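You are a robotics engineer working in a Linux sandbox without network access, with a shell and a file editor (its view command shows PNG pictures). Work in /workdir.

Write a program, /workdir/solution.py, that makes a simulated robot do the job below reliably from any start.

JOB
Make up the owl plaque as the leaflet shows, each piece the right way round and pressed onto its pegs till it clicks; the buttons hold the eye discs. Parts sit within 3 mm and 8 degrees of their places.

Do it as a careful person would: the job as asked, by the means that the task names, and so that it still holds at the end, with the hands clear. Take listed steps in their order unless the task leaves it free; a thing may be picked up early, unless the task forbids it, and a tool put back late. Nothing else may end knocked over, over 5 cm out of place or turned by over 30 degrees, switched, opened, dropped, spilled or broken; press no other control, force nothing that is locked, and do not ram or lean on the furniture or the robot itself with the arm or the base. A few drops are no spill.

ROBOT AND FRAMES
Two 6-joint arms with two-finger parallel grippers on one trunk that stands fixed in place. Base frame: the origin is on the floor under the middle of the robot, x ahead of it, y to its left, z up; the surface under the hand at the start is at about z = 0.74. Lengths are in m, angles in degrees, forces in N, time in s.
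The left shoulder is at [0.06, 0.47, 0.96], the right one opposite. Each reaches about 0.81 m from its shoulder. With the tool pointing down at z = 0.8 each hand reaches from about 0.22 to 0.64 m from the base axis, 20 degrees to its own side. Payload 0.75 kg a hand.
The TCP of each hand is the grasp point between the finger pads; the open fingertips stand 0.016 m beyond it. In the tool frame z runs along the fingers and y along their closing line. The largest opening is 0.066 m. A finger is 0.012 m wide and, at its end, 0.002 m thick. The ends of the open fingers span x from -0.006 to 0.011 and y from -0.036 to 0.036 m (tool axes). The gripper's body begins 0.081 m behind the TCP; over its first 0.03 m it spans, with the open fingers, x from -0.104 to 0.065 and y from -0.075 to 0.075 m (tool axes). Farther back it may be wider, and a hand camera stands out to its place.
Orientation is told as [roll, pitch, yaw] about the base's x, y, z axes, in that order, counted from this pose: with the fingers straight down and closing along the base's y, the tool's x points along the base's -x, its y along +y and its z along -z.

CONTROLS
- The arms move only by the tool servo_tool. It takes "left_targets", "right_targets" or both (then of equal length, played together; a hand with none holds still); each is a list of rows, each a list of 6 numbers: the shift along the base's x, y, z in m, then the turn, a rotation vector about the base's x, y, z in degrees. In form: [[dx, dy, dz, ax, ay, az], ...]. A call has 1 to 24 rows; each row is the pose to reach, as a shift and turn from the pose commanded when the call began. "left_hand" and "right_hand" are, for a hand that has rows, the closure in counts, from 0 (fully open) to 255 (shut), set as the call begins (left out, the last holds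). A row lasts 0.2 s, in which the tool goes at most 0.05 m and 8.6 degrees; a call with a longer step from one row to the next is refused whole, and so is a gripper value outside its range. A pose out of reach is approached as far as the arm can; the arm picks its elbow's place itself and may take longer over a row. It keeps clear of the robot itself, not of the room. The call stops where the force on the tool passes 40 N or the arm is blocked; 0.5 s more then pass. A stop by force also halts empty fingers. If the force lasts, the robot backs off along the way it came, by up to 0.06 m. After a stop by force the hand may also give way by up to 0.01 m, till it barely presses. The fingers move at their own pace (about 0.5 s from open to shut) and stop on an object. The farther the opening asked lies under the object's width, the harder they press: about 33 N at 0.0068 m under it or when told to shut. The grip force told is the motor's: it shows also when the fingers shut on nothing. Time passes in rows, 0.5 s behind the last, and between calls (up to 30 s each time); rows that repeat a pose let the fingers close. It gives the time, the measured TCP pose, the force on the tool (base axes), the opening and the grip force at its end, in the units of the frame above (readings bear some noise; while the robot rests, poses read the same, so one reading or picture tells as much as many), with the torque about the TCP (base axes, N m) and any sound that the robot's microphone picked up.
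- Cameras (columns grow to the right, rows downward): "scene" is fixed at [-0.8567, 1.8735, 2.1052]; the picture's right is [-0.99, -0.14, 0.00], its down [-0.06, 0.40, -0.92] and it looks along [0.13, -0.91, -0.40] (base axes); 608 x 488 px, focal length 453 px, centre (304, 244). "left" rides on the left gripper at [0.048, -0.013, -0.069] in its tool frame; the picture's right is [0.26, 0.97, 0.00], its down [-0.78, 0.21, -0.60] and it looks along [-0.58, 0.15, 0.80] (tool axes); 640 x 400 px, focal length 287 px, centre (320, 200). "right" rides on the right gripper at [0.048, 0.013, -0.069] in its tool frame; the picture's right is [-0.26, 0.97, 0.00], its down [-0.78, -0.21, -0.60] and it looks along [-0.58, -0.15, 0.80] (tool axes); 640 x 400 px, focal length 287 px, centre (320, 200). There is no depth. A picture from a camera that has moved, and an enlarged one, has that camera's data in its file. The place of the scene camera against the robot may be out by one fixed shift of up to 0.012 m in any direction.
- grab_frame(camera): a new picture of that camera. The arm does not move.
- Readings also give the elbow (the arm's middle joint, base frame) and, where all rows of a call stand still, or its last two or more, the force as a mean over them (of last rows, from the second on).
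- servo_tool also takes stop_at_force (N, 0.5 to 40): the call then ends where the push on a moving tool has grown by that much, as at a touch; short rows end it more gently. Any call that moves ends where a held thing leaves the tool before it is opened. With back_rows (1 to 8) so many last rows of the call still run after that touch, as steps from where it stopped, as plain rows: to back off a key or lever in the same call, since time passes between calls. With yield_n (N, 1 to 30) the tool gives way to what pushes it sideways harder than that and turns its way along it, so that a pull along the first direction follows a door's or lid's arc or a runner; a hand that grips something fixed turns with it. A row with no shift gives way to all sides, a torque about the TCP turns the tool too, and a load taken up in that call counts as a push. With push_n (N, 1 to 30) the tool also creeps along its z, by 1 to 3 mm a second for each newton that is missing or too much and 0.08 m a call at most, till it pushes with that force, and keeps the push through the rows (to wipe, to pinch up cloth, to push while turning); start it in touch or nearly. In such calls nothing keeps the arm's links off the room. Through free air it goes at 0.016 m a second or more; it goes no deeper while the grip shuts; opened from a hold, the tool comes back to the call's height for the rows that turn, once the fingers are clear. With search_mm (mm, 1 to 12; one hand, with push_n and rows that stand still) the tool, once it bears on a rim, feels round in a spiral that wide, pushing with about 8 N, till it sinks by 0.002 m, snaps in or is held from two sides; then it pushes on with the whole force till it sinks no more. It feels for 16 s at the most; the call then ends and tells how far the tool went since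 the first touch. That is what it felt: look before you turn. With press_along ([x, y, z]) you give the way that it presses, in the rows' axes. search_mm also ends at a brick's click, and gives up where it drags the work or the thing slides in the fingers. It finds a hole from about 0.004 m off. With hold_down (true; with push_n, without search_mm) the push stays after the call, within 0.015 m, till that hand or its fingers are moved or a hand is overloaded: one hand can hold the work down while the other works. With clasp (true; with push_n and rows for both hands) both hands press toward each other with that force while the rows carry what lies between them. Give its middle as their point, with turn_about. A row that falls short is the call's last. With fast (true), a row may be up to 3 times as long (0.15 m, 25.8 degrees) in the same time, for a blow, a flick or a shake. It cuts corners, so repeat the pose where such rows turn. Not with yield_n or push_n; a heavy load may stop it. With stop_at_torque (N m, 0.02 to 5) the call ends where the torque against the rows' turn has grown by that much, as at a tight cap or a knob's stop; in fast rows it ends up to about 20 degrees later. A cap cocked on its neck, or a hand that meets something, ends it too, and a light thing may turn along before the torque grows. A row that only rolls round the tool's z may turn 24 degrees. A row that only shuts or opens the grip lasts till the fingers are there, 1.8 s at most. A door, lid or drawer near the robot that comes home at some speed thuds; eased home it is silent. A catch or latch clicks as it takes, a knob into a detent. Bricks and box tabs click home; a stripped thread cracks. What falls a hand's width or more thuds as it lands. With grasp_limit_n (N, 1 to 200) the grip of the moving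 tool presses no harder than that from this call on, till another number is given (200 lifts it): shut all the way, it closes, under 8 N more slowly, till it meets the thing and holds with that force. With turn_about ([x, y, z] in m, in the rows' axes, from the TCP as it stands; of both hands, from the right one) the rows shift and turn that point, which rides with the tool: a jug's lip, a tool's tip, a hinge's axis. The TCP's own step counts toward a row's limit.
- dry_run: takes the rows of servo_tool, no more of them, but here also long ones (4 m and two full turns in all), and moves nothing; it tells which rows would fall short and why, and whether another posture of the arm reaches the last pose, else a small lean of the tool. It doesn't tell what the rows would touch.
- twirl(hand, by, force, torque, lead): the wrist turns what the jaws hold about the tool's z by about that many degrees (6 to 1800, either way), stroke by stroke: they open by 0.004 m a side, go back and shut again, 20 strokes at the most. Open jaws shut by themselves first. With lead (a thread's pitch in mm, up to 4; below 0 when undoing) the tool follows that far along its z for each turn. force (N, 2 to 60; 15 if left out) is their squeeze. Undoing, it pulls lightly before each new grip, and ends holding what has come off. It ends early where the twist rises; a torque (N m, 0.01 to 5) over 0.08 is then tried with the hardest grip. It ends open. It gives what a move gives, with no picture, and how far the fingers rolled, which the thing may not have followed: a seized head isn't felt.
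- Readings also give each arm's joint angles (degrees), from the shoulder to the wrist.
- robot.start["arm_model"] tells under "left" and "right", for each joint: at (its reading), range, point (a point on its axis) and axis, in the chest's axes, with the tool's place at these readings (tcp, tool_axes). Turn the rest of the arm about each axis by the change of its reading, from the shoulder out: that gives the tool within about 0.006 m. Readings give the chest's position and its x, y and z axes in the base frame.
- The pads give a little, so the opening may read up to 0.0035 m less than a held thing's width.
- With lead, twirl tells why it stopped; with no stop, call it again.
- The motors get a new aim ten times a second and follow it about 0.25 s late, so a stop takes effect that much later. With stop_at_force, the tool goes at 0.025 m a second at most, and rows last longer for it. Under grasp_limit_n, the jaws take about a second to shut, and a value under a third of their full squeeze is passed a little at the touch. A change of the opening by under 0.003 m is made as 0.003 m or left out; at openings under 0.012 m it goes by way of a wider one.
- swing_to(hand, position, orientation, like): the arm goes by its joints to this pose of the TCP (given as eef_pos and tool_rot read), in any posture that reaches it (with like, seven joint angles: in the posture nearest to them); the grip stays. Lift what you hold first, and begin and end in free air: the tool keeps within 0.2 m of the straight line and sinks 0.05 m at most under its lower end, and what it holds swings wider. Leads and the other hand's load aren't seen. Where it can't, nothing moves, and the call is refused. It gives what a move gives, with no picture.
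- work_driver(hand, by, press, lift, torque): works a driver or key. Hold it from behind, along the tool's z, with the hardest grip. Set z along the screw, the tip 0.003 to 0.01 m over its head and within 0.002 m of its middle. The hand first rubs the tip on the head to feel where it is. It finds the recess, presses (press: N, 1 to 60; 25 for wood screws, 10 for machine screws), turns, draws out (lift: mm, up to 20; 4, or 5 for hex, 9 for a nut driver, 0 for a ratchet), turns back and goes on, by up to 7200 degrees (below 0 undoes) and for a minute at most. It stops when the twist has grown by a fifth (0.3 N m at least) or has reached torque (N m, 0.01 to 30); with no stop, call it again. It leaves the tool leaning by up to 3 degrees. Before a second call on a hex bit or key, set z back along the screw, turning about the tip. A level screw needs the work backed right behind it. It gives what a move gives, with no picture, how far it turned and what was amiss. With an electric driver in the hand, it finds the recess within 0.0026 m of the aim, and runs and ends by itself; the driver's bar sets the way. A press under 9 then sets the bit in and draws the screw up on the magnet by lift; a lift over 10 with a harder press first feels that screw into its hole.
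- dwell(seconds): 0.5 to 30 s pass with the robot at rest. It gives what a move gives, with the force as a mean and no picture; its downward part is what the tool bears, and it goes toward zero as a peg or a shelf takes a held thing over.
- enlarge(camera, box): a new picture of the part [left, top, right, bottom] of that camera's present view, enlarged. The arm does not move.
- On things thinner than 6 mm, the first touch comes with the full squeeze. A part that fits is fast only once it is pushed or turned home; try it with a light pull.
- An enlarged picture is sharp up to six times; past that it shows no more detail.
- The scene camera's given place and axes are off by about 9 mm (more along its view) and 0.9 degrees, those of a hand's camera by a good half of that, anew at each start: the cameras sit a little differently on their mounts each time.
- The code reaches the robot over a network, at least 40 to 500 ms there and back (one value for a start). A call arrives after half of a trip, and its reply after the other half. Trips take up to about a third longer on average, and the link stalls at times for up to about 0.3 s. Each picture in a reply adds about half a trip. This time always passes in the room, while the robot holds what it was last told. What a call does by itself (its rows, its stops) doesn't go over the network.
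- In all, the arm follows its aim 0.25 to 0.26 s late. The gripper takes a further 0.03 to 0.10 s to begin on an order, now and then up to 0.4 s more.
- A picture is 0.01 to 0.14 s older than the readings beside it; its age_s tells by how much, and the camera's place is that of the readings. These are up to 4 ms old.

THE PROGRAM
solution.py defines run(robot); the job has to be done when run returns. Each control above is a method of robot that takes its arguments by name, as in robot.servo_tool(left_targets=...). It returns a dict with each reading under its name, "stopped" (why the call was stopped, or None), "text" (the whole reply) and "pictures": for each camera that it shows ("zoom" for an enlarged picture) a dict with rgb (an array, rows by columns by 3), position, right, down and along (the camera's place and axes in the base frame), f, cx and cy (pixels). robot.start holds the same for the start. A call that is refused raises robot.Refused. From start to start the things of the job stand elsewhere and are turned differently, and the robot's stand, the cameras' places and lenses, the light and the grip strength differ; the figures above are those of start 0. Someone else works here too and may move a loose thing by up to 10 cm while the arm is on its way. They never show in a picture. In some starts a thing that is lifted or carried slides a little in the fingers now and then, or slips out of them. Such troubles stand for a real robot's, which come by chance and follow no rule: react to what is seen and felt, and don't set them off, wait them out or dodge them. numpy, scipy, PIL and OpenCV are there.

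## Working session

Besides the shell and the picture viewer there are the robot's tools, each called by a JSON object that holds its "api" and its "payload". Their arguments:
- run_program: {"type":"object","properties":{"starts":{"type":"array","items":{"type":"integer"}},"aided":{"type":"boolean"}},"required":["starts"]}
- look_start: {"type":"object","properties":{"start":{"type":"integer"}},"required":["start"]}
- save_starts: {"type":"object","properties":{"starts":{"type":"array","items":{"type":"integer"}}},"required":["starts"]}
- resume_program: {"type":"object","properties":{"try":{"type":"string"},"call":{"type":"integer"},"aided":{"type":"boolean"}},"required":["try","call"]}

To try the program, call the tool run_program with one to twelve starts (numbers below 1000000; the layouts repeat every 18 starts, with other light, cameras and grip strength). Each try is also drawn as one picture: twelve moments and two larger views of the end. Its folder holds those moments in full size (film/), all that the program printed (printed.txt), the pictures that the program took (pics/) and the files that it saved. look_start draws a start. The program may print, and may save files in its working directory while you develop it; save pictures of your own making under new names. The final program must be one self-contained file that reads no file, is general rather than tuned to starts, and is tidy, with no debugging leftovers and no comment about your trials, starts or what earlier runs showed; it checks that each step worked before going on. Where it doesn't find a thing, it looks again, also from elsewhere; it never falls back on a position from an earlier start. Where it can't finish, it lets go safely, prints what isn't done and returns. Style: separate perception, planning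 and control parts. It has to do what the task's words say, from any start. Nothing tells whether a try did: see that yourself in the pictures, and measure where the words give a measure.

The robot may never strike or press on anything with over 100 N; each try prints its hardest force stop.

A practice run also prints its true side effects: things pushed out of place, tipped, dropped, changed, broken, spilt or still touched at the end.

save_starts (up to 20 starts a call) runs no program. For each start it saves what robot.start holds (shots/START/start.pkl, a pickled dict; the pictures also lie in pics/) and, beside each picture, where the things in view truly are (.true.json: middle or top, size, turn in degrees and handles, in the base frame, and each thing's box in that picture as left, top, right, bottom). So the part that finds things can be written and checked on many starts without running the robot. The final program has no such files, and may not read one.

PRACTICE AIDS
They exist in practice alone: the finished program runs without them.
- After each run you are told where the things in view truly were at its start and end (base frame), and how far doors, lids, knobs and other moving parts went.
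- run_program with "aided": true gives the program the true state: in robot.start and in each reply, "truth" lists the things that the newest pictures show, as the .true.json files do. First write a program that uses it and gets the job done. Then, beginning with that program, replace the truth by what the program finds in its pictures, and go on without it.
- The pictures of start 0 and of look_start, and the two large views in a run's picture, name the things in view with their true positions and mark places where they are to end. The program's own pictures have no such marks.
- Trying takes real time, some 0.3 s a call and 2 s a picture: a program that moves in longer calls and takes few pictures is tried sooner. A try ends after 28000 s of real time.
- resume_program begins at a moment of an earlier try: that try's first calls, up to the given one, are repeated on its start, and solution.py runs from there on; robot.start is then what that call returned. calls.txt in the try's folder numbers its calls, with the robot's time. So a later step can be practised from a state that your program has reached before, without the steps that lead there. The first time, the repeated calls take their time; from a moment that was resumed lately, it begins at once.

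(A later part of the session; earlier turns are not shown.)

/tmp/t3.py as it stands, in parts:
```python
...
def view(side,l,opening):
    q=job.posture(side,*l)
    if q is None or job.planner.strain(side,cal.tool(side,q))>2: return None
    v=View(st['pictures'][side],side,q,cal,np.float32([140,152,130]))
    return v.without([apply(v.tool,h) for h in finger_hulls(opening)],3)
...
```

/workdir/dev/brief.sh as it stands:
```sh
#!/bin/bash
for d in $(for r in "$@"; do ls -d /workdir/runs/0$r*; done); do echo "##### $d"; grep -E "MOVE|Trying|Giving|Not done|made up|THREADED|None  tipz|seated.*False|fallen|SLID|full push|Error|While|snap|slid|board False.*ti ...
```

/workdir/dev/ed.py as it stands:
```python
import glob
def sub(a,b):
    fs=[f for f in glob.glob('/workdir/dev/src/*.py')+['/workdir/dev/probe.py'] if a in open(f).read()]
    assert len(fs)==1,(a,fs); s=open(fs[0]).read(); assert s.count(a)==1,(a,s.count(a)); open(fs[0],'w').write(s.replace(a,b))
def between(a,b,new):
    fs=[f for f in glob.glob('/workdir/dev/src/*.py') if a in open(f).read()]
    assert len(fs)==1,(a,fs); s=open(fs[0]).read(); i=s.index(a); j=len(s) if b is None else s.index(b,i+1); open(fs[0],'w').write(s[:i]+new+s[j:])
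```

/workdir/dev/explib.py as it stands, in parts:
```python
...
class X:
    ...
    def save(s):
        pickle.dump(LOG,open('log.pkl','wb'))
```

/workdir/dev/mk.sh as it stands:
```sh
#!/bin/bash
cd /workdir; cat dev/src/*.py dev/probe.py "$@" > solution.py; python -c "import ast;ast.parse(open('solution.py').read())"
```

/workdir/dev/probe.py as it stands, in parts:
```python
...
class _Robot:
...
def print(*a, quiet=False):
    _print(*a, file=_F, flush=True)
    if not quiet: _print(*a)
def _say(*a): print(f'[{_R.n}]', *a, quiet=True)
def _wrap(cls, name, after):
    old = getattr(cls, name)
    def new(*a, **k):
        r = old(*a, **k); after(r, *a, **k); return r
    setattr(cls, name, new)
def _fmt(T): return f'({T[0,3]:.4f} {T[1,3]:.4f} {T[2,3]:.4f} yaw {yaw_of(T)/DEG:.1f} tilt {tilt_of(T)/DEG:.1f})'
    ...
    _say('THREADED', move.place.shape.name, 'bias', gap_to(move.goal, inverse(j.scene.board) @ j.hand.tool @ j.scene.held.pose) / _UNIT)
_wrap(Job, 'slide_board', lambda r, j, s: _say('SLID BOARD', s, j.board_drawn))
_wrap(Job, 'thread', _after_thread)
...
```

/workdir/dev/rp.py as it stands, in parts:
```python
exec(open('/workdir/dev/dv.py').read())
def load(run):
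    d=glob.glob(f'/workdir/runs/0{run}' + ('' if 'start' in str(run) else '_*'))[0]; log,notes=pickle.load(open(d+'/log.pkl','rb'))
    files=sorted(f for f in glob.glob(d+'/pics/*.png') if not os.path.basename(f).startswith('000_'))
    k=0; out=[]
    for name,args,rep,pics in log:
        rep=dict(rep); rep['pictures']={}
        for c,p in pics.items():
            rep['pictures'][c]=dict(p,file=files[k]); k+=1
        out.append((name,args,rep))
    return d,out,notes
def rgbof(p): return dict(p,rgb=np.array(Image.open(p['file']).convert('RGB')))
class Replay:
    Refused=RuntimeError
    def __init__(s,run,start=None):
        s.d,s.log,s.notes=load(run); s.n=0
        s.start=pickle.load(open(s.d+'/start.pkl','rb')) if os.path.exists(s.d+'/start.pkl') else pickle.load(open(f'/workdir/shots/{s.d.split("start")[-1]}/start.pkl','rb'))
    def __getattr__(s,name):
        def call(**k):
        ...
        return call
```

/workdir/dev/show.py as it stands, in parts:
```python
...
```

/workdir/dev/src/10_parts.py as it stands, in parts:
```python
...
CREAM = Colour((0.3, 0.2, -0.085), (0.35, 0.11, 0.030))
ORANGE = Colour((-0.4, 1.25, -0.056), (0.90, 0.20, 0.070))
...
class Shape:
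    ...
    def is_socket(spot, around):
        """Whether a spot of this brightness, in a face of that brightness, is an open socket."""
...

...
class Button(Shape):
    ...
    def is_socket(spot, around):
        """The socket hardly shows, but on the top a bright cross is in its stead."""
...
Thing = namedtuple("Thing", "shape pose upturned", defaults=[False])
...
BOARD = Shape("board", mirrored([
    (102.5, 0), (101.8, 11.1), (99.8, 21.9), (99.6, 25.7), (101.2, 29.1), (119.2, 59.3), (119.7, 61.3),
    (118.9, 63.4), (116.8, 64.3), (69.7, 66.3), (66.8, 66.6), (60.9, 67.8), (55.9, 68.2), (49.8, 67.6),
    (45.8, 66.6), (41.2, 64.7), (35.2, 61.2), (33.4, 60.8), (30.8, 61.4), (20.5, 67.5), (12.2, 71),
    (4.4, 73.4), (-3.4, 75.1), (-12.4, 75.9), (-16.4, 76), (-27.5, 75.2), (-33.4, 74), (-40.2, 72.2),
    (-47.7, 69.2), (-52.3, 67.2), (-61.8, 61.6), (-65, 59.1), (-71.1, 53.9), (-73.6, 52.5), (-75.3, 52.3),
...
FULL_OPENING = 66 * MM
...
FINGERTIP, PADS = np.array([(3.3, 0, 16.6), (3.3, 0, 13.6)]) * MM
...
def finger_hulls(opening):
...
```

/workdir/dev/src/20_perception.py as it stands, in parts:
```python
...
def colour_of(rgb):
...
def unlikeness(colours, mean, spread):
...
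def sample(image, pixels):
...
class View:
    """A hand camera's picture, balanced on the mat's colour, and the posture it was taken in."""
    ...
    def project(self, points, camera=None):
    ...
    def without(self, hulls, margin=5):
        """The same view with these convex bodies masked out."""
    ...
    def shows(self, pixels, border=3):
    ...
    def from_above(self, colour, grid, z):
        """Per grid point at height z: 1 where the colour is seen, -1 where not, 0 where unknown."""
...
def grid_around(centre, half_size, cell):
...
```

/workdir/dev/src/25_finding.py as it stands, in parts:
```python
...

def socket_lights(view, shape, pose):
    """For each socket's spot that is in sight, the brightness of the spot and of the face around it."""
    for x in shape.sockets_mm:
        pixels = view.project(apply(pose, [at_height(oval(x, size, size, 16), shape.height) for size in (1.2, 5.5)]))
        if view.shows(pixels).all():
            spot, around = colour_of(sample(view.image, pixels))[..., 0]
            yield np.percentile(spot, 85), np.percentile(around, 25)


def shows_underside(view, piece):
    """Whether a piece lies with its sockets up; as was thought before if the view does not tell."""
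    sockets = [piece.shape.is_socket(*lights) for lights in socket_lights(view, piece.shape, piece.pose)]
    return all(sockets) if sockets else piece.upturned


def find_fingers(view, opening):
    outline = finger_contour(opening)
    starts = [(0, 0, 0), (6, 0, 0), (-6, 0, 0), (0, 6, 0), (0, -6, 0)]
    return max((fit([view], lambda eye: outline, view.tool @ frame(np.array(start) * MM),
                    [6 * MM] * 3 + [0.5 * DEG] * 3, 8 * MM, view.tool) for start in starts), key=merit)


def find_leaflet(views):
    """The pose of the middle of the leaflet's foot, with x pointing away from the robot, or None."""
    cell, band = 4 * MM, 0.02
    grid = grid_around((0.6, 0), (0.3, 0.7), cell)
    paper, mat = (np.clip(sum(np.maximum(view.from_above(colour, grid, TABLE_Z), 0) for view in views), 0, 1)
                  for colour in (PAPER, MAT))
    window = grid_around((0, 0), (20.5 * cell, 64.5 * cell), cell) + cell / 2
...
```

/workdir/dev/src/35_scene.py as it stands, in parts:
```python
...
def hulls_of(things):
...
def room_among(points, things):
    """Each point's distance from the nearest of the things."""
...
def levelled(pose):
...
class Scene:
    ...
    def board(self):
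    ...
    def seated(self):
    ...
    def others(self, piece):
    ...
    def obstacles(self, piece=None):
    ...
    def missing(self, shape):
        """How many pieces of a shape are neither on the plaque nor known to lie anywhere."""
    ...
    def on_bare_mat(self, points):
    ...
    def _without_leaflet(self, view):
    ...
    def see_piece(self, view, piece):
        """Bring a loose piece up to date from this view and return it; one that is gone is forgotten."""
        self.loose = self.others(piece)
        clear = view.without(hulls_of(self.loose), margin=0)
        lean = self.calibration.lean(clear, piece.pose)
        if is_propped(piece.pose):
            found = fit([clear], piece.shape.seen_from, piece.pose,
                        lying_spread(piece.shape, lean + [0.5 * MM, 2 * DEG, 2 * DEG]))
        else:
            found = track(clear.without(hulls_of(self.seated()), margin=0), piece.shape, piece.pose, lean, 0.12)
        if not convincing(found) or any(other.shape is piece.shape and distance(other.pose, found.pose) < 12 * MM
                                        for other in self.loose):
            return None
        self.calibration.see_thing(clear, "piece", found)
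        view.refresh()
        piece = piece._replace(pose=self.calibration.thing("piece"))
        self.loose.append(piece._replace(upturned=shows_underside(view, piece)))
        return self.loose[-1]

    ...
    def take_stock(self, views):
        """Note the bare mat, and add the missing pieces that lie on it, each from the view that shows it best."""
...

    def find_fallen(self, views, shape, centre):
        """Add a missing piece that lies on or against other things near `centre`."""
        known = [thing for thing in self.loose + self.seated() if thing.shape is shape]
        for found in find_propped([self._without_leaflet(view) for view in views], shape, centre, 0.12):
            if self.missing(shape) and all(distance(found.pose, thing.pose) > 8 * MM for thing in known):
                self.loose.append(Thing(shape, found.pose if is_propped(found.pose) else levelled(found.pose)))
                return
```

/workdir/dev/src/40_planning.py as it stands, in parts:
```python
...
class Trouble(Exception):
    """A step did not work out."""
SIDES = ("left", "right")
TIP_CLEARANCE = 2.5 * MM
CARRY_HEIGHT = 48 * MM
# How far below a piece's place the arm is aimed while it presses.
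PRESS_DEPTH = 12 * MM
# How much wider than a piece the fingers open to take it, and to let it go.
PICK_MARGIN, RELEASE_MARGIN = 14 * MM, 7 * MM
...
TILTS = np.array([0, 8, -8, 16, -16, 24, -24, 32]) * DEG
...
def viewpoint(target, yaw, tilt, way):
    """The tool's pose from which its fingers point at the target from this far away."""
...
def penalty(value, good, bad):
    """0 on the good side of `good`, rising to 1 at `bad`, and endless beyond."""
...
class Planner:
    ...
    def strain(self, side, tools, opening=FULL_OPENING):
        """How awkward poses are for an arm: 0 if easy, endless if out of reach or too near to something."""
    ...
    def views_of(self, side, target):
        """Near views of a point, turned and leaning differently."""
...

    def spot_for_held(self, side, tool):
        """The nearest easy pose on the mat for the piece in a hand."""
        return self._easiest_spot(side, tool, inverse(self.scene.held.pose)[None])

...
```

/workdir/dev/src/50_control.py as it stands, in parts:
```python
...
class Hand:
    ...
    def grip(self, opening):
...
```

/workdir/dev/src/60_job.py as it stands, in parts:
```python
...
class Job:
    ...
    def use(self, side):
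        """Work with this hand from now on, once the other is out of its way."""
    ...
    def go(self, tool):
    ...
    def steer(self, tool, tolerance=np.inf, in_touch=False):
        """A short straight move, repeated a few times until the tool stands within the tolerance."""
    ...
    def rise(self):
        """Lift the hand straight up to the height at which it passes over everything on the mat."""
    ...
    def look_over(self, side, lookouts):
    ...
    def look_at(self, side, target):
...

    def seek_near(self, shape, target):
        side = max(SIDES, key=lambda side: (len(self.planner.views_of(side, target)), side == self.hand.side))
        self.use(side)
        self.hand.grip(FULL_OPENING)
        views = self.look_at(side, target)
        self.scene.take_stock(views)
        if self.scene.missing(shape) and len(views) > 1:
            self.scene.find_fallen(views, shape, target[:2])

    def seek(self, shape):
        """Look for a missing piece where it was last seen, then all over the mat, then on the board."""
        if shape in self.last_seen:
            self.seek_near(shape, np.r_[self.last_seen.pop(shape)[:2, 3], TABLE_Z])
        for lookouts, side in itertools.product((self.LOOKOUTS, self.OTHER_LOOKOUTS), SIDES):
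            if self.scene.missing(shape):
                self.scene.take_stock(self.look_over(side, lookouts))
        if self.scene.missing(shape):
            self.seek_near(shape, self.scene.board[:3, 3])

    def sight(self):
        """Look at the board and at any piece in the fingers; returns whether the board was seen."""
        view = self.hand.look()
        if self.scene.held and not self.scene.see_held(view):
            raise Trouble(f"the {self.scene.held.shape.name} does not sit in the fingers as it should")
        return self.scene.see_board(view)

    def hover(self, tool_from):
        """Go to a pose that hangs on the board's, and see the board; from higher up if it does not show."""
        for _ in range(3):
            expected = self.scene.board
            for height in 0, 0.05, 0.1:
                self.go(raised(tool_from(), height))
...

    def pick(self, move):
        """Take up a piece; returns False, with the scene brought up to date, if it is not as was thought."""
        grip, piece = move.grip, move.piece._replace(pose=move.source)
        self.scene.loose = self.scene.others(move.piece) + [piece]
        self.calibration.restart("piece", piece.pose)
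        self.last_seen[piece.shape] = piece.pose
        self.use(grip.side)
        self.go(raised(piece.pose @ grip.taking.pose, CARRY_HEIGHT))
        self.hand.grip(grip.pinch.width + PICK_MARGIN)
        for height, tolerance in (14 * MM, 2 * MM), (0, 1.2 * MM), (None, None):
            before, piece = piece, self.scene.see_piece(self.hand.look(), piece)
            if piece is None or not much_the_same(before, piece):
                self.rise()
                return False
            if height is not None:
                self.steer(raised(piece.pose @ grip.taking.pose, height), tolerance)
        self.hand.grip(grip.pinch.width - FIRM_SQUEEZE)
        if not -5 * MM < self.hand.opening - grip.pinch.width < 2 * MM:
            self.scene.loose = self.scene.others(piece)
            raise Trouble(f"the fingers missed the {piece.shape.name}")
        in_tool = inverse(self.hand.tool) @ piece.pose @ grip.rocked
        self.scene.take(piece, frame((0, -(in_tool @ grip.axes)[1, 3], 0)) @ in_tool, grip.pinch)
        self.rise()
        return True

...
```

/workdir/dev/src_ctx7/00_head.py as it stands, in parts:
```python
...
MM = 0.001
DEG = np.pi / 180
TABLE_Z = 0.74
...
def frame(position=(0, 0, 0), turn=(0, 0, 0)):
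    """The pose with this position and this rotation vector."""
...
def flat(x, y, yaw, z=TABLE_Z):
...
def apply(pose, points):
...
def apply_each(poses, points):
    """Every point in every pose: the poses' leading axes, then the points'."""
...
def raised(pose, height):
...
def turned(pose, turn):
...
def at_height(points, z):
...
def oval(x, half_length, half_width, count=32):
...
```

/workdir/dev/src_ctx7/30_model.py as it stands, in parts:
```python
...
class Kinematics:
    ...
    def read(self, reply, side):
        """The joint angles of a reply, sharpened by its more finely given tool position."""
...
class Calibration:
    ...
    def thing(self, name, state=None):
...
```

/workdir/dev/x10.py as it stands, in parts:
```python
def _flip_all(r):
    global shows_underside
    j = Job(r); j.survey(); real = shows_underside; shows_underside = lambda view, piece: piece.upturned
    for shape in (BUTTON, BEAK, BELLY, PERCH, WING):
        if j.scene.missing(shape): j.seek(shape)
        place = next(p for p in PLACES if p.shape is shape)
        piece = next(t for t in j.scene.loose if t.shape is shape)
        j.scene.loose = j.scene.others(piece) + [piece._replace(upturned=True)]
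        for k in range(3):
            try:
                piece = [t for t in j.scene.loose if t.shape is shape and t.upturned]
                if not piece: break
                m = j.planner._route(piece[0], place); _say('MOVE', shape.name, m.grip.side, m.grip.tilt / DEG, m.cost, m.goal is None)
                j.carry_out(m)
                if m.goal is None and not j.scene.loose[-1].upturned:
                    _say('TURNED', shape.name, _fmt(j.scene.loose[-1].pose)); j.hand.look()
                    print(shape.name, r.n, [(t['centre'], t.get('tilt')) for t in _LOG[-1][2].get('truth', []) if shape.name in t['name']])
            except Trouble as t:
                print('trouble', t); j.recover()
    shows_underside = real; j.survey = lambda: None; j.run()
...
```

```bash
cd /workdir; cat > /tmp/e.py <<'E'
exec(open('/workdir/dev/ed.py').read())
between('def socket_lights','def find_fingers','''def socket_lights(view, shape, pose):
    """For each socket's spot that is in sight, the brightness of the spot and of the face around it."""
    for x in shape.sockets_mm:
        pixels = view.project(apply(pose, [at_height(oval(x, size, size, 16), shape.height) for size in (1.2, 5.5)]))
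        if view.shows(pixels).all():
            spot, around = colour_of(sample(view.image, pixels))[..., 0]
            yield np.percentile(spot, 85), np.percentile(around, 25)


def shows_underside(view, shape, pose):
    return any(shape.is_socket(*lights) for lights in socket_lights(view, shape, pose))


def find_patches(views, shape, centre, half_size):
    """Poses, with x across them, of patches on the mat that may be a piece on its edge, the largest first."""
    cell = 1.5 * MM
    grid = grid_around(centre, half_size, cell)
    votes = np.array([view.from_above(shape.colour, grid, TABLE_Z + 8 * MM) for view in views])
    labels, _ = ndimage.label((np.sum(votes > 0, axis=0) >= 2) & (np.sum(votes, axis=0) > 0.5 * np.abs(votes).sum(0)))
    areas = np.bincount(labels.ravel()) * cell ** 2
    for label in np.argsort(-areas):
        if 0.5 < areas[label] / (shape.radius * shape.height) < 6:
            points = grid[labels == label]
            across = np.linalg.eigh(np.cov(points.T))[1][:, 0]
            yield flat(*points.mean(axis=0), np.arctan2(across[1], across[0]))


''')
sub('''        piece = piece._replace(pose=self.calibration.thing("piece"))
        self.loose.append(piece._replace(upturned=shows_underside(view, piece)))
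''','''        pose = self.calibration.thing("piece")
        self.loose.append(Thing(piece.shape, pose, piece.upturned or shows_underside(view, piece.shape, pose)))
''')
sub('''    def find_fallen(self, views, shape, centre):''','''    def find_standing(self, views, shape, centre=MIDDLE, half_size=HALF_SIZE):
        """Where a missing piece seems to stand on its edge amid bare mat, with x across it, or None."""
        known = hulls_of([Thing(BOARD, self.board)] + self.seated() + self.loose)
        around = at_height(oval(0, *[shape.radius / MM + 15] * 2), 0)
        for pose in find_patches([self._without_leaflet(view.without(known)) for view in views],
                                 shape, centre, half_size):
            if self.on_bare_mat(apply(pose, around)).mean() > 0.6:
                return pose
        return None

    def find_fallen(self, views, shape, centre):''')
sub('''    def spot_for_held(self, side, tool):''','''    def sweep(self, across):
        """The hand, and its first and last pose, to pass its shut fingertips either way along this pose's x."""
        ways = [[turned(across, turn) @ flat(x * MM, 0, 0, SWEEP_HEIGHT) for x in (-22, -10, 2, 14)]
                for turn in (0, np.pi)]
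        options = []
        for side, way, yaw, tilt in itertools.product(SIDES, np.array(ways), (np.pi / 2, -np.pi / 2), TILTS[:4]):
            tools = way @ viewpoint((0, 0, 0), yaw, tilt, 0) @ frame(-FINGERTIP)
            room = room_among(apply_each(tools, np.vstack(finger_hulls(0))), self.scene.obstacles()).min()
            cost = self.strain(side, tools, 0).max() + penalty(room, 20 * MM, 2 * MM) + abs(tilt)
            options.append((cost, side, tools[0], tools[-1]))
        cost, *best = min(options, key=lambda option: option[0])
        if cost == np.inf:
            raise Trouble("there is no room to push a standing piece over")
        return best

    def spot_for_held(self, side, tool):''')
sub('''CARRY_HEIGHT = 48 * MM
''','''CARRY_HEIGHT = 48 * MM
# At this height the fingertips pass over a lying piece and meet one that stands on its edge.
SWEEP_HEIGHT = 13 * MM
''')
between('    def seek_near(','    def sight(','''    def seek_near(self, shape, target):
        """Look closely for a missing piece; one that stands on its edge is pushed over."""
        side = max(SIDES, key=lambda side: (len(self.planner.views_of(side, target)), side == self.hand.side))
        self.use(side)
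        self.hand.grip(FULL_OPENING)
        views = self.look_at(side, target)
        self.scene.take_stock(views)
        if self.scene.missing(shape) and len(views) > 1:
            self.scene.find_fallen(views, shape, target[:2])
        if self.scene.missing(shape) and len(views) > 1:
            standing = self.scene.find_standing(views, shape, target[:2], 0.12)
            if standing is not None:
                self.push_over(standing)
                self.hand.grip(FULL_OPENING)
                self.scene.take_stock(self.look_at(self.hand.side, standing[:3, 3]))

    def seek(self, shape):
        """Look for a missing piece where it was last seen, then all over the mat, then on the board."""
        if shape in self.last_seen:
            self.seek_near(shape, levelled(self.last_seen.pop(shape))[:3, 3])
        views = []
        for lookouts, side in itertools.product((self.LOOKOUTS, self.OTHER_LOOKOUTS), SIDES):
            if self.scene.missing(shape):
                views += self.look_over(side, lookouts)
                self.scene.take_stock(views[-len(lookouts):])
        if self.scene.missing(shape):
            for spot in self.scene.find_standing(views, shape), self.scene.board:
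                if spot is not None and self.scene.missing(shape):
                    self.seek_near(shape, spot[:3, 3])

''')
sub('''    def pick(self, move):''','''    def push_over(self, across):
        """Sweep the shut fingertips across the spot where a piece may stand on its edge."""
        side, first, last = self.planner.sweep(across)
        self.use(side)
        self.hand.grip(0)
        self.go(raised(first, CARRY_HEIGHT))
        self.steer(first, 1.5 * MM)
        self.steer(last)
        self.rise()

    def pick(self, move):''')
sub('''            self.scene.loose = self.scene.others(piece)
            raise Trouble(f"the fingers missed the {piece.shape.name}")''','''            self.scene.loose = self.scene.others(piece)
            self.hand.grip(grip.pinch.width + PICK_MARGIN)
            self.rise()
            self.push_over(levelled(turned(piece.pose @ grip.axes, np.pi / 2)))
            raise Trouble(f"the fingers missed the {piece.shape.name}")''')
sub("_wrap(Job, 'slide_board',","_wrap(Job, 'push_over', lambda r, j, a: _say('PUSHED OVER', _fmt(a)))\n_wrap(Scene, 'find_standing', lambda r, *a: _say('standing', r is not None and _fmt(r)))\n_wrap(Job, 'slide_board',")
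E
python /tmp/e.py; sed -i 's/lambda view, piece: piece.upturned/lambda *a: False/' dev/x10.py; sed -i 's/fallen|SLID/fallen|SLID|PUSHED|standing|UPTURNED/' dev/brief.sh; dev/mk.sh dev/x10.py
```

```text
(no output)
```

{"api": "run_program", "payload": {"starts": [13,2], "aided": true}}

```text
start 13: the program ran to its end; ended at 1202 s after 771 calls; force stops 0; side effects: none; picture: runs/033_start13/film.png
truly, at the start (base frame, m): owl back board middle [0.383, -0.112, 0.753], turned 111.0 degrees; eye disc middle [0.442, 0.044, 0.745], turned -113.0 degrees; eye disc middle [0.377, -0.364, 0.745], turned 154.0 degrees; owl perch middle [0.303, -0.41, 0.745], turned 73.0 degrees; owl belly middle [0.27, 0.075, 0.745], turned -61.0 degrees; owl beak middle [0.299, 0.158, 0.745], turned -36.0 degrees; owl wing middle [0.42, 0.136, 0.745], turned -124.0 degrees; owl wing middle [0.469, -0.325, 0.745], turned 8.0 degrees; eye button middle [0.381, -0.451, 0.745], turned -56.0 degrees; owl leaflet middle [0.632, -0.13, 0.873], turned -90.0 degrees
truly, at the end (base frame, m): owl back board middle [0.399, -0.156, 0.753], turned 111.0 degrees; eye disc middle [0.337, -0.146, 0.754], turned 67.0 degrees; eye disc middle [0.359, -0.204, 0.754], turned 171.0 degrees; owl perch middle [0.491, -0.122, 0.755], turned -69.0 degrees; owl belly middle [0.435, -0.143, 0.755], turned 110.0 degrees; owl beak middle [0.382, -0.163, 0.755], turned 110.0 degrees; owl wing middle [0.409, -0.098, 0.755], turned 111.0 degrees; owl wing middle [0.445, -0.193, 0.755], turned 111.0 degrees; eye button middle [0.359, -0.205, 0.765], turned -21.0 degrees; ribbon reel middle [0.338, 0.435, 0.749], turned -110.0 degrees; pink mailer right back ear middle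 [0.305, 0.554, 0.741], turned to 0.0 degrees (shut 90.0, open 0.0); pink mailer right lid wing middle [0.396, 0.565, 0.741], turned to 0.0 degrees (shut 90.0, open 0.0); pink mailer back wall middle [0.306, 0.67, 0.741], turned to -0.0 degrees (shut 90.0, open 0.0); pink mailer middle [0.216, 0.67, 0.741], turned -90.0 degrees; pink mailer lid middle [0.395, 0.67, 0.741], turned to -0.0 degrees (shut 90.0, open 0.0); pink mailer front wall middle [0.125, 0.67, 0.741], turned to 0.0 degrees (shut 90.0, open 0.0)
truly, parts that move: pink mailer right back ear turns from 90 (shut) to 0 (open) degrees: 0 at the start, 0 to 0 on the way, 0 at the end; pink mailer right lid wing turns from 90 (shut) to 0 (open) degrees: 0 at the start, 0 to 0 on the way, 0 at the end; pink mailer back wall turns from 90 (shut) to 0 (open) degrees: -0 at the start, -0 to -0 on the way, -0 at the end; pink mailer lid turns from 90 (shut) to 0 (open) degrees: -0 at the start, -0 to -0 on the way, -0 at the end; pink mailer front wall turns from 90 (shut) to 0 (open) degrees: 0 at the start, 0 to 0 on the way, 0 at the end; pink mailer right inner wall turns from 90 (shut) to 0 (open) degrees: 0 at the start, 0 to 0 on the way, 0 at the end; pink mailer right wall top turns from 90 (shut) to 0 (open) degrees: 0 at the start, 0 to 0 on the way, 0 at the end; pink mailer right outer wall turns from 90 (shut) to 0 (open) degrees: -0 at the start, -0 to -0 on the way, -0 at the end
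eye button 53 [([0.252, -0.244, 0.745], 180)]
beak 81 [([0.318, 0.14, 0.752], 90)]
belly 106 [([0.317, 0.054, 0.745], 180)]
perch 132 [([0.264, -0.342, 0.745], 180)]
wing 177 [([0.347, 0.201, 0.745], 180), ([0.469, -0.325, 0.745], 0), ([0.396, 0.565, 0.741], None)]
The owl plaque is made up.

start 2: the program ran to its end; ended at 2958 s after 1683 calls; force stops 0; side effects: none; picture: runs/033_start2/film.png
truly, at the start (base frame, m): owl back board middle [0.339, -0.013, 0.753], turned 80.0 degrees; eye disc middle [0.464, 0.265, 0.745], turned -163.0 degrees; eye disc middle [0.517, -0.161, 0.745], turned 105.0 degrees; owl perch middle [0.373, -0.247, 0.745], turned -121.0 degrees; owl belly middle [0.449, 0.152, 0.745], turned -166.0 degrees; owl beak middle [0.33, 0.166, 0.745], turned 173.0 degrees; owl wing middle [0.551, 0.213, 0.745], turned 177.0 degrees; owl wing middle [0.357, -0.349, 0.745], turned -82.0 degrees; eye button middle [0.644, -0.285, 0.745], turned -162.0 degrees; owl leaflet middle [0.682, -0.03, 0.873], turned -90.0 degrees; bead box middle [0.238, 0.485, 0.749], turned -82.0 degrees; ribbon reel middle [0.388, 0.535, 0.749], turned -110.0 degrees
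truly, at the end (base frame, m): owl back board middle [0.344, -0.076, 0.753], turned 81.0 degrees; eye disc middle [0.295, -0.037, 0.754], turned 145.0 degrees; eye disc middle [0.286, -0.099, 0.754], turned 135.0 degrees; owl perch middle [0.441, -0.091, 0.755], turned 81.0 degrees; owl belly middle [0.382, -0.082, 0.755], turned 81.0 degrees; owl beak middle [0.326, -0.073, 0.755], turned 83.0 degrees; owl wing middle [0.382, -0.03, 0.755], turned 81.0 degrees; owl wing middle [0.366, -0.131, 0.755], turned 81.0 degrees; eye button middle [0.442, -0.172, 0.753], turned -150.0 degrees; eye button middle [0.285, -0.098, 0.765], turned 7.0 degrees; bead box middle [0.238, 0.485, 0.749], turned -82.0 degrees; ribbon reel middle [0.388, 0.535, 0.749], turned -110.0 degrees; pink mailer right inner wall middle [0.266, 0.576, 0.741], turned to 0.0 degrees (shut 90.0, open 0.0); pink mailer right wall top middle [0.266, 0.61, 0.741], turned to 0.0 degrees (shut 90.0, open 0.0); pink mailer right outer wall middle [0.266, 0.645, 0.741], turned to -0.0 degrees (shut 90.0, open 0.0); pink mailer right back ear middle [0.355, 0.654, 0.741], turned to 0.0 degrees (shut 90.0, open 0.0)
truly, parts that move: pink mailer right inner wall turns from 90 (shut) to 0 (open) degrees: 0 at the start, 0 to 0 on the way, 0 at the end; pink mailer right wall top turns from 90 (shut) to 0 (open) degrees: 0 at the start, 0 to 0 on the way, 0 at the end; pink mailer right outer wall turns from 90 (shut) to 0 (open) degrees: -0 at the start, -0 to -0 on the way, -0 at the end; pink mailer right back ear turns from 90 (shut) to 0 (open) degrees: 0 at the start, 0 to 0 on the way, 0 at the end; pink mailer right front ear turns from 90 (shut) to 0 (open) degrees: -0 at the start, -0 to -0 on the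 way, -0 at the end; pink mailer right lid wing turns from 90 (shut) to 0 (open) degrees: 0 at the start, 0 to 0 on the way, 0 at the end
eye button 64 [([0.442, -0.172, 0.753], 86), ([0.644, -0.285, 0.745], 0)]
beak 90 [([0.321, 0.148, 0.745], 180)]
belly 117 [([0.388, 0.178, 0.745], 180)]
perch 146 [([0.415, -0.31, 0.745], 180)]
wing 173 [([0.551, 0.213, 0.745], 0), ([0.454, -0.276, 0.745], 180)]
Trying again: the beak is not at its place.
Trying again: there is no room to push a standing piece over.
Trying again: there is no room to push a standing piece over.
Trying again: there is no room to push a standing piece over.
Trying again: there is no room to push a standing piece over.
Trying again: there is no room to push a standing piece over.
Trying again: there is no room to push a standing piece over.
Trying again: there is no room to push a standing piece over.
Trying again: there is no room to push a standing piece over.
Trying again: there is no room to push a standing piece over.
Trying again: there is no room to push a standing piece over.
Trying again: there is no room to push a standing piece over.
Trying again: there is no room to push a standing piece over.
Trying again: there is no room to push a standing piece over.
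Trying again: there is no room to push a standing piece over.
Trying again: there is no room to push a standing piece over.
Trying again: there is no room to push a standing piece over.
Trying again: there is no room to push a standing piece over.
Trying again: there is no room to push a standing piece over.
Trying again: there is no room to push a standing piece over.
Trying again: there is no room to push a standing piece over.
Trying again: there is no room to push a standing piece over.
Giving up: too many tries have failed.
Not done: eye button.
```

```bash
cd /workdir; for s in 13 2; do grep -E "MOVE|Trying|fallen|PUSHED|standing|UPTURNED|THREADED|piece .* None|seated.*False" runs/033_start$s/log.txt | cut -c1-175 | awk '/=== MOVE/{f=1} f' | head -58; echo; done
```

```text
[177] === MOVE perch right tilt 8 rock 0.0 cost 1.79  clock None
[181] piece perch (0.2662 -0.3431 0.7400 yaw 127.1 tilt 0.0) UPTURNED [[-1.31, -0.48], [-0.47, -0.11]] seen 0.53 agr 0.84 tipz 47.1
[182] === MOVE perch right tilt 32 rock 0.0 cost 2.56 TURN clock 322.7
[185] piece perch (0.2669 -0.3425 0.7400 yaw -53.0 tilt 0.0) UPTURNED [[-1.56, -0.02], [-0.69, -0.23]] seen 0.60 agr 1.00 tipz 51.9
[187] piece perch (0.2673 -0.3424 0.7400 yaw -52.9 tilt 0.0) UPTURNED [[-2.15, -0.04], [-0.48, -0.32]] seen 0.54 agr 0.96 tipz 18.0
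[190] piece perch (0.2675 -0.3422 0.7400 yaw -52.9 tilt 0.0) UPTURNED [[-1.95, -0.05], [-0.49, -0.5]] seen 0.51 agr 0.98 tipz 5.2
[206] === MOVE perch right tilt 8 rock 0.0 cost 1.62  clock 357.4
[242] THREADED perch bias [-0.96 -0.44  1.   -0.35  0.5  -0.14]
[258] === MOVE belly right tilt 8 rock 0.0 cost 0.77  clock 419.6
[263] piece belly (0.3181 0.0521 0.7400 yaw -152.4 tilt 0.0) UPTURNED [[-0.39, 0.36], [-1.08, 0.22]] seen 1.00 agr 0.99 tipz 50.5
[264] === MOVE belly left tilt 32 rock 0.0 cost 2.58 TURN clock 433.3
[269] piece belly None  None  tipz 45.4
[281] === MOVE belly right tilt 8 rock 0.0 cost 0.84  clock None
[287] piece belly (0.3179 0.0524 0.7400 yaw -152.4 tilt 0.0) UPTURNED [[-0.42, 0.35], [-1.3, 0.16]] seen 1.00 agr 0.96 tipz 40.4
[288] === MOVE belly left tilt 32 rock 0.0 cost 2.58 TURN clock 494.6
[293] piece belly (0.3176 0.0523 0.7400 yaw -152.6 tilt 0.0) UPTURNED [[0.12, 0.58], [0.02, 0.61]] seen 1.00 agr 0.87 tipz 40.4
[295] piece belly (0.3173 0.0524 0.7400 yaw -152.5 tilt 0.0) UPTURNED [[0.09, 0.52], [-0.1, 0.59]] seen 1.00 agr 0.95 tipz 19.2
[297] piece belly (0.3173 0.0525 0.7400 yaw -152.5 tilt 0.0) UPTURNED [[0.11, 0.51], [-0.17, 0.55]] seen 1.00 agr 0.80 tipz 4.9
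[312] === MOVE belly right tilt 8 rock 0.0 cost 0.38  clock 539.3
[339] THREADED belly bias [-0.    0.25  1.65 -0.05  0.05 -0.15]
[354] === MOVE beak left tilt 0 rock 0.0 cost 2.04 RELAY (0.2600 0.0200 0.7400 yaw -60.0 tilt 0.0) clock 597.0
[358] piece beak None  None  tipz 43.9
[370] fallen [('eye disc', '(0.3801 -0.3646 0.7400 yaw 0.0 tilt 0.0)'), ('eye disc', '(0.4429 0.0433 0.7400 yaw -0.0 tilt 0.0)'), ('wing', '(0.4714 -0.3250 0.7400 yaw 98.5 til
[370] standing (0.3227 0.1369 0.7400 yaw -115.2 tilt 0.0)
[375] PUSHED OVER (0.3227 0.1369 0.7400 yaw -115.2 tilt 0.0)
[386] === MOVE beak left tilt 0 rock 0.0 cost 2.05 RELAY (0.2600 0.0200 0.7400 yaw -30.0 tilt 0.0) clock None
[403] === MOVE beak right tilt 0 rock 0.0 cost 0.03  clock 709.9
[414] piece beak None  None  tipz 13.1
[426] === MOVE beak right tilt 0 rock 0.0 cost 0.03  clock None
[448] THREADED beak bias [-0.74 -0.93  2.85 -0.18  0.39 -0.1 ]
[464] === MOVE wing right tilt 0 rock 0.0 cost 0.06  clock 808.1
[486] THREADED wing bias [ 0.04  0.72  0.58 -0.05 -0.17  0.16]
[503] === MOVE wing left tilt 0 rock 0.0 cost 2.07 RELAY (0.2900 -0.0100 0.7400 yaw 180.0 tilt 0.0) clock 858.5
[507] piece wing (0.3512 0.1980 0.7400 yaw 171.6 tilt 0.0) UPTURNED [[-1.74, -0.57], [-0.82, -0.31]] seen 1.00 agr 0.98 tipz 45.1
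[508] === MOVE wing left tilt 32 rock 0.0 cost 2.56 TURN clock 870.6
[511] piece wing (0.3503 0.1991 0.7400 yaw 171.5 tilt 0.0) UPTURNED [[-0.53, -0.07], [-0.48, 0.04]] seen 1.00 agr 0.96 tipz 53.7
[513] piece wing (0.3501 0.1989 0.7400 yaw 171.6 tilt 0.0) UPTURNED [[-0.5, -0.18], [-0.47, 0.01]] seen 1.00 agr 0.98 tipz 19.3
[515] piece wing (0.3498 0.1990 0.7400 yaw 171.6 tilt 0.0) UPTURNED [[-0.52, -0.24], [-0.52, 0.0]] seen 1.00 agr 0.97 tipz 5.0
[532] === MOVE wing left tilt 0 rock 0.0 cost 2.03 RELAY (0.2600 0.0200 0.7400 yaw -60.0 tilt 0.0) clock 908.0
[549] === MOVE wing right tilt 0 rock 0.0 cost 0.06  clock 934.2
[577] THREADED wing bias [-0.03 -0.25  0.59 -0.08  0.08 -0.06]
[592] === MOVE eye disc right tilt 0 rock 0.0 cost 0.00  clock 989.4
[622] THREADED eye disc bias [-0.19  0.65  0.32  0.19  0.07  0.3 ]
[625] === MOVE eye disc right tilt 24 rock 0.0 cost 1.91  clock None
[655] THREADED eye disc bias [-0.14 -0.12  0.77  0.04  0.08 -0.05]
[658] === MOVE eye button right tilt 0 rock 0.0 cost 0.01  clock None
[719] THREADED eye button bias [-1.25 -0.72 -0.47 -0.14  0.45  0.16]
[721] === MOVE eye button right tilt 0 rock 0.0 cost 0.05  clock 1131.0
[724] piece eye button (0.2560 -0.2453 0.7400 yaw 34.3 tilt 0.0) UPTURNED [[-2.38, -1.26]] seen 0.45 agr 0.96 tipz 54.4
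[725] === MOVE eye button right tilt 32 rock 0.0 cost 2.56 TURN clock 1135.8
[728] piece eye button (0.2560 -0.2454 0.7400 yaw 52.6 tilt 0.0) UPTURNED [[-0.87, -0.72]] seen 0.57 agr 0.98 tipz 49.5
[730] piece eye button (0.2560 -0.2453 0.7400 yaw 52.3 tilt 0.0) UPTURNED [[-0.73, -0.63]] seen 0.57 agr 1.00 tipz 18.2
[732] piece eye button (0.2560 -0.2452 0.7400 yaw 52.1 tilt 0.0) UPTURNED [[-0.77, -0.74]] seen 0.56 agr 0.99 tipz 3.5
[747] === MOVE eye button right tilt 0 rock 0.0 cost 0.01  clock 1171.0
[768] THREADED eye button bias [-0.74 -0.35  0.03 -0.08  0.16 -0.  ]

[173] === MOVE perch right tilt 0 rock 0.0 cost 0.06  clock None
[176] piece perch (0.4022 -0.3145 0.7400 yaw -64.9 tilt 0.0) UPTURNED [[-1.09, -0.44]] seen 0.47 agr 0.99 tipz 50.8
[177] === MOVE perch right tilt 32 rock 0.0 cost 2.57 TURN clock 320.1
[180] piece perch (0.4037 -0.3142 0.7400 yaw -65.0 tilt 0.0) UPTURNED [[-2.03, -0.09], [-0.52, -0.15]] seen 0.60 agr 0.96 tipz 51.8
[182] piece perch (0.4043 -0.3141 0.7400 yaw -65.0 tilt 0.0) UPTURNED [[-2.08, -0.12], [-0.5, -0.27]] seen 0.53 agr 1.00 tipz 18.2
[185] piece perch (0.4045 -0.3141 0.7400 yaw -65.0 tilt 0.0) UPTURNED [[-1.81, -0.12], [-0.47, -0.39]] seen 0.49 agr 0.99 tipz 4.9
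[201] === MOVE perch right tilt 0 rock 0.0 cost 0.06  clock 354.5
[222] THREADED perch bias [-0.83 -0.63  1.24 -0.09  0.15 -0.09]
[241] === MOVE belly left tilt 32 rock 0.0 cost 4.44  clock 401.3
[246] piece belly (0.3837 0.1731 0.7400 yaw 62.2 tilt 0.0) UPTURNED [[0.11, 0.54], [-0.23, 0.33]] seen 1.00 agr 0.99 tipz 44.6
[247] === MOVE belly left tilt 32 rock 0.0 cost 2.57 TURN clock 414.8
[251] piece belly (0.3839 0.1741 0.7400 yaw 62.0 tilt 0.0) UPTURNED [[0.07, 0.57], [0.19, 0.63]] seen 1.00 agr 0.94 tipz 52.0
[253] piece belly (0.3839 0.1741 0.7400 yaw 62.0 tilt 0.0) UPTURNED [[0.02, 0.44], [0.06, 0.58]] seen 1.00 agr 0.99 tipz 18.6
[258] piece belly (0.3838 0.1739 0.7400 yaw 62.0 tilt 0.0) UPTURNED [[0.02, 0.45], [0.04, 0.57]] seen 1.00 agr 1.00 tipz 4.4
[275] === MOVE belly left tilt 32 rock 0.0 cost 4.46  clock 458.0
[295] THREADED belly bias [-1.1   1.64  1.43  0.47  0.19 -0.15]
[310] === MOVE beak left tilt 16 rock 0.0 cost 0.99  clock 501.9
[314] piece beak (0.3165 0.1444 0.7400 yaw 34.4 tilt 0.0) UPTURNED [[-0.42, 0.05]] seen 1.00 agr 1.00 tipz 55.6
[315] === MOVE beak left tilt 32 rock 0.0 cost 2.57 TURN clock 512.5
[318] piece beak (0.3167 0.1444 0.7400 yaw 34.3 tilt 0.0) UPTURNED [[-0.24, 0.17]] seen 1.00 agr 1.00 tipz 52.4
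[320] piece beak (0.3168 0.1440 0.7400 yaw 34.3 tilt 0.0) UPTURNED [[-0.22, 0.1]] seen 1.00 agr 1.00 tipz 19.8
[322] piece beak (0.3170 0.1440 0.7400 yaw 34.3 tilt 0.0) UPTURNED [[-0.23, 0.07]] seen 1.00 agr 1.00 tipz 5.6
[338] === MOVE beak left tilt -16 rock 0.0 cost 1.37  clock 547.6
[341] piece beak None  None  tipz 53.5
[353] fallen [('eye disc', '(0.4609 0.2561 0.7400 yaw -0.0 tilt 0.0)'), ('eye disc', '(0.5046 -0.1670 0.7400 yaw 0.0 tilt 0.0)'), ('eye button', '(0.6319 -0.2936 0.7400 yaw 0.
[353] standing (0.3332 0.1497 0.7400 yaw -123.3 tilt 0.0)
[358] PUSHED OVER (0.3332 0.1497 0.7400 yaw -123.3 tilt 0.0)
[369] === MOVE beak left tilt 16 rock 0.0 cost 1.39  clock None
[414] THREADED beak bias [-0.33  1.49  1.25  0.3   0.12 -0.12]
[417] seated beak False
Trying again: the beak is not at its place.
[433] fallen [('eye disc', '(0.4609 0.2561 0.7400 yaw -0.0 tilt 0.0)'), ('eye disc', '(0.5046 -0.1670 0.7400 yaw 0.0 tilt 0.0)'), ('eye button', '(0.6319 -0.2936 0.7400 yaw 0.
[433] === MOVE beak right tilt 0 rock 0.0 cost 0.08  clock None
[454] THREADED beak bias [-0.2  -0.3   2.73 -0.04  0.02  0.09]
[468] === MOVE wing right tilt 0 rock 0.0 cost 0.06  clock 764.5
[472] piece wing (0.4437 -0.2824 0.7400 yaw 119.8 tilt 0.0) UPTURNED [[-0.63, -0.23], [-0.55, -0.1]] seen 1.00 agr 1.00 tipz 52.4
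[473] === MOVE wing right tilt 32 rock 0.0 cost 2.57 TURN clock 780.3
[476] piece wing (0.4440 -0.2813 0.7400 yaw 119.8 tilt 0.0) UPTURNED [[-0.51, -0.01], [-1.01, 0.08]] seen 1.00 agr 1.00 tipz 53.1
[478] piece wing (0.4439 -0.2814 0.7400 yaw 119.8 tilt 0.0) UPTURNED [[-0.47, -0.13], [-1.51, 0.06]] seen 1.00 agr 0.98 tipz 19.7
[480] piece wing (0.4439 -0.2813 0.7400 yaw 119.8 tilt 0.0) UPTURNED [[-0.45, -0.15], [-1.78, 0.06]] seen 1.00 agr 0.98 tipz 5.4
[496] === MOVE wing right tilt 0 rock 0.0 cost 0.10  clock 824.6
[518] THREADED wing bias [-0.15 -0.48  0.47 -0.12  0.1  -0.05]
[532] === MOVE wing left tilt 8 rock 0.0 cost 2.79  clock 875.2
[555] THREADED wing bias [-0.94  1.32  1.39  0.18  0.27 -0.08]
[572] === MOVE eye disc right tilt 0 rock 0.0 cost 0.05  clock 927.8
[607] THREADED eye disc bias [-0.71 -0.03  0.7  -0.01  0.01 -0.43]
[610] === MOVE eye disc left tilt -8 rock 0.0 cost 0.27  clock None
[638] THREADED eye disc bias [-0.39  0.14  0.95 -0.07 -0.06  0.14]
[641] === MOVE eye button right tilt 0 rock 0.0 cost 0.00  clock None
[646] piece eye button None  None  tipz 41.6
[647] === MOVE eye button right tilt 24 rock 0.0 cost 3.26  clock 1034.8
[672] THREADED eye button bias [ 0.06 -0.68  1.48 -0.2  -0.    0.01]
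[695] fallen []
[695] standing False
[727] standing (0.4361 -0.1818 0.7400 yaw -60.8 tilt 0.0)
[738] fallen []
[738] standing (0.4335 -0.1780 0.7400 yaw -61.1 tilt 0.0)
Trying again: there is no room to push a standing piece over.
```

```bash
cd /workdir; cat > /tmp/e.py <<'E'
exec(open('/workdir/dev/ed.py').read())
between('    def sweep(self, across):','    def spot_for_held','''    def sweep(self, across):
        """The hand, and its first and last pose, to pass its shut fingertips over a spot, best along its x."""
        options, obstacles = [], self.scene.obstacles()
        for side, turn, yaw, tilt in itertools.product(SIDES, np.arange(0, 360, 30) * DEG, (90 * DEG, -90 * DEG),
                                                       TILTS[[0, 3, 4]]):
            way = np.array([turned(across, turn) @ flat(x * MM, 0, 0, SWEEP_HEIGHT) for x in (-22, -11, 0, 11)])
            tools = way @ viewpoint((0, 0, 0), yaw, tilt, 0) @ frame(-FINGERTIP)
            room = room_among(apply_each(tools, np.vstack(finger_hulls(0))), obstacles).min()
            cost = self.strain(side, tools, 0).max() + penalty(room, 20 * MM, 2 * MM) + abs(tilt)
            options.append((cost + 4 * np.sin(turn) ** 2, side, tools[0], tools[-1]))
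        cost, *best = min(options, key=lambda option: option[0])
        if cost == np.inf:
            raise Trouble("there is no room to push a standing piece over")
        return best

''')
E
python /tmp/e.py; python dev/show.py 33_start13 269 293 414 358 raw; cp /tmp/v/a.png /tmp/v/b.png;  python dev/show.py 33_start2 417 738 raw; python - <<'E'
from PIL import Image
a,b=Image.open('/tmp/v/b.png'),Image.open('/tmp/v/a.png'); c=Image.new('RGB',(1280,1200)); c.paste(a,(0,0)); c.paste(b,(0,800)); c.save('/tmp/v/a.png')
E
```

```text
(no output)
```

View /tmp/v/a.png

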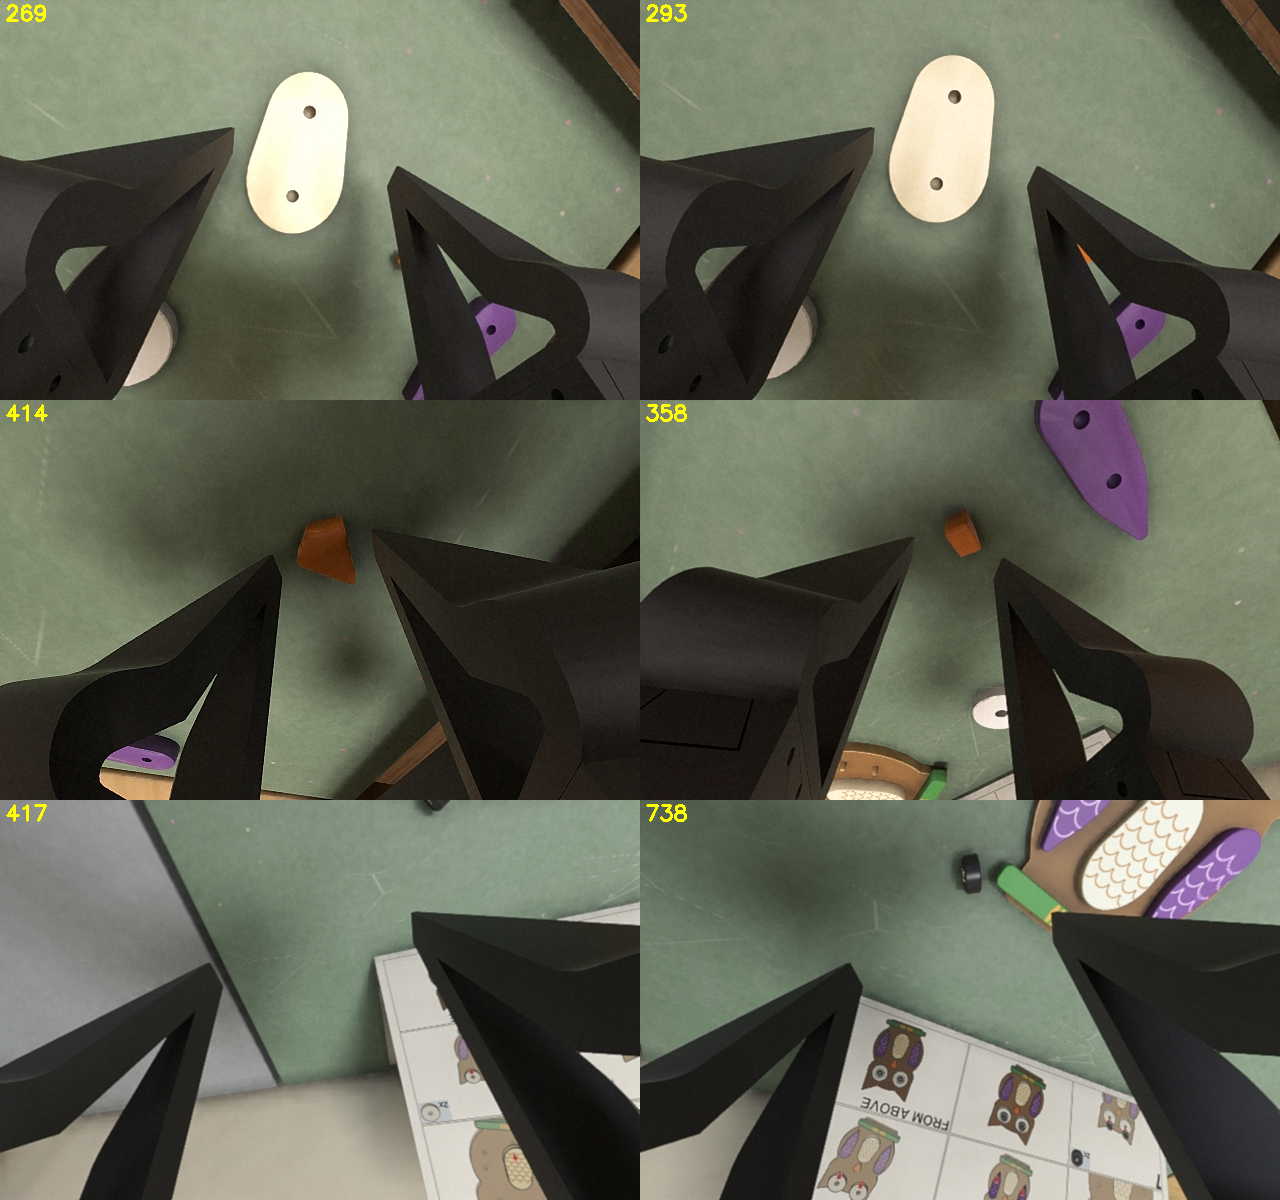

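```bash
cd /workdir; cat > /tmp/t1.py <<'E'
exec(open('/workdir/dev/rp.py').read())
d,log,notes=load('33_start13')
class C:
    def tool(s,*a): return np.eye(4)
    def mount(s,*a): return np.eye(4)
for n,pts in ((414,[(325,150),(325,125),(305,150),(290,140),(360,150),(330,185),(325,105)]),(269,[(300,150),(260,190),(330,120),(290,225),(240,190),(360,120)]),(293,[(300,140),(260,170)])):
    p=rgbof(next(iter(log[n-1][2]['pictures'].values()))); v=View(p,'left',None,C(),None); print(n,v.mat)
    for x,y in pts:
        c=colour_of(v.image[y-1:y+2,x-1:x+2].mean((0,1))); print('  ',(x,y),p['rgb'][y,x],c,unlikeness(c,*(ORANGE if n==414 else CREAM)))
E
python /tmp/t1.py; sed -n '/^\[40[3-9]\]/p;/^\[41[0-5]\]/p' runs/033_start13/log.txt
```

```text
414 [92.37 97.86 78.96]
   (325, 150) [79 35  4] [-0.78  1.56  0.05] 2.2307236
   (325, 125) [92 47 15] [-0.61  1.37  0.03] 1.3337661
   (305, 150) [94 45 13] [-0.61  1.44  0.03] 1.5180327
   (290, 140) [50 46 34] [-0.57  0.16 -0.01] 5.4982104
   (360, 150) [47 49 39] [-0.51 -0.01 -0.02] 6.3291087
   (330, 185) [60 65 48] [-0.28  0.02  0.  ] 6.218649
   (325, 105) [57 58 43] [-0.41  0.07 -0.  ] 5.927484
269 [150.24 162.79 134.31]
   (300, 150) [254 254 240] [ 0.55 -0.06 -0.11] 2.6028366
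   (260, 190) [255 239 197] [ 0.46  0.14 -0.08] 0.74594194
   (330, 120) [255 255 245] [ 0.55 -0.07 -0.11] 2.7128303
   (290, 225) [253 251 213] [ 0.5   0.06 -0.06] 1.6708481
   (240, 190) [117 125 103] [-0.19 -0.   -0.02] 3.1493952
   (360, 120) [152 164 138] [ 0.07 -0.01 -0.02] 2.8807666
293 [134.68 146.07 120.39]
   (300, 140) [255 243 218] [ 0.61  0.05 -0.1 ] 1.7547349
   (260, 170) [241 223 188] [ 0.52  0.13 -0.09] 0.9072787
[403] === MOVE beak right tilt 0 rock 0.0 cost 0.03  clock 709.9
[408] grip 0.0332 -> 0.0331 0.0
[409] piece beak (0.2599 0.0163 0.7400 yaw -29.9 tilt 0.0)  [[-0.43, -0.48]] seen 1.00 agr 0.90 tipz 40.3
[414] piece beak None  None  tipz 13.1
```

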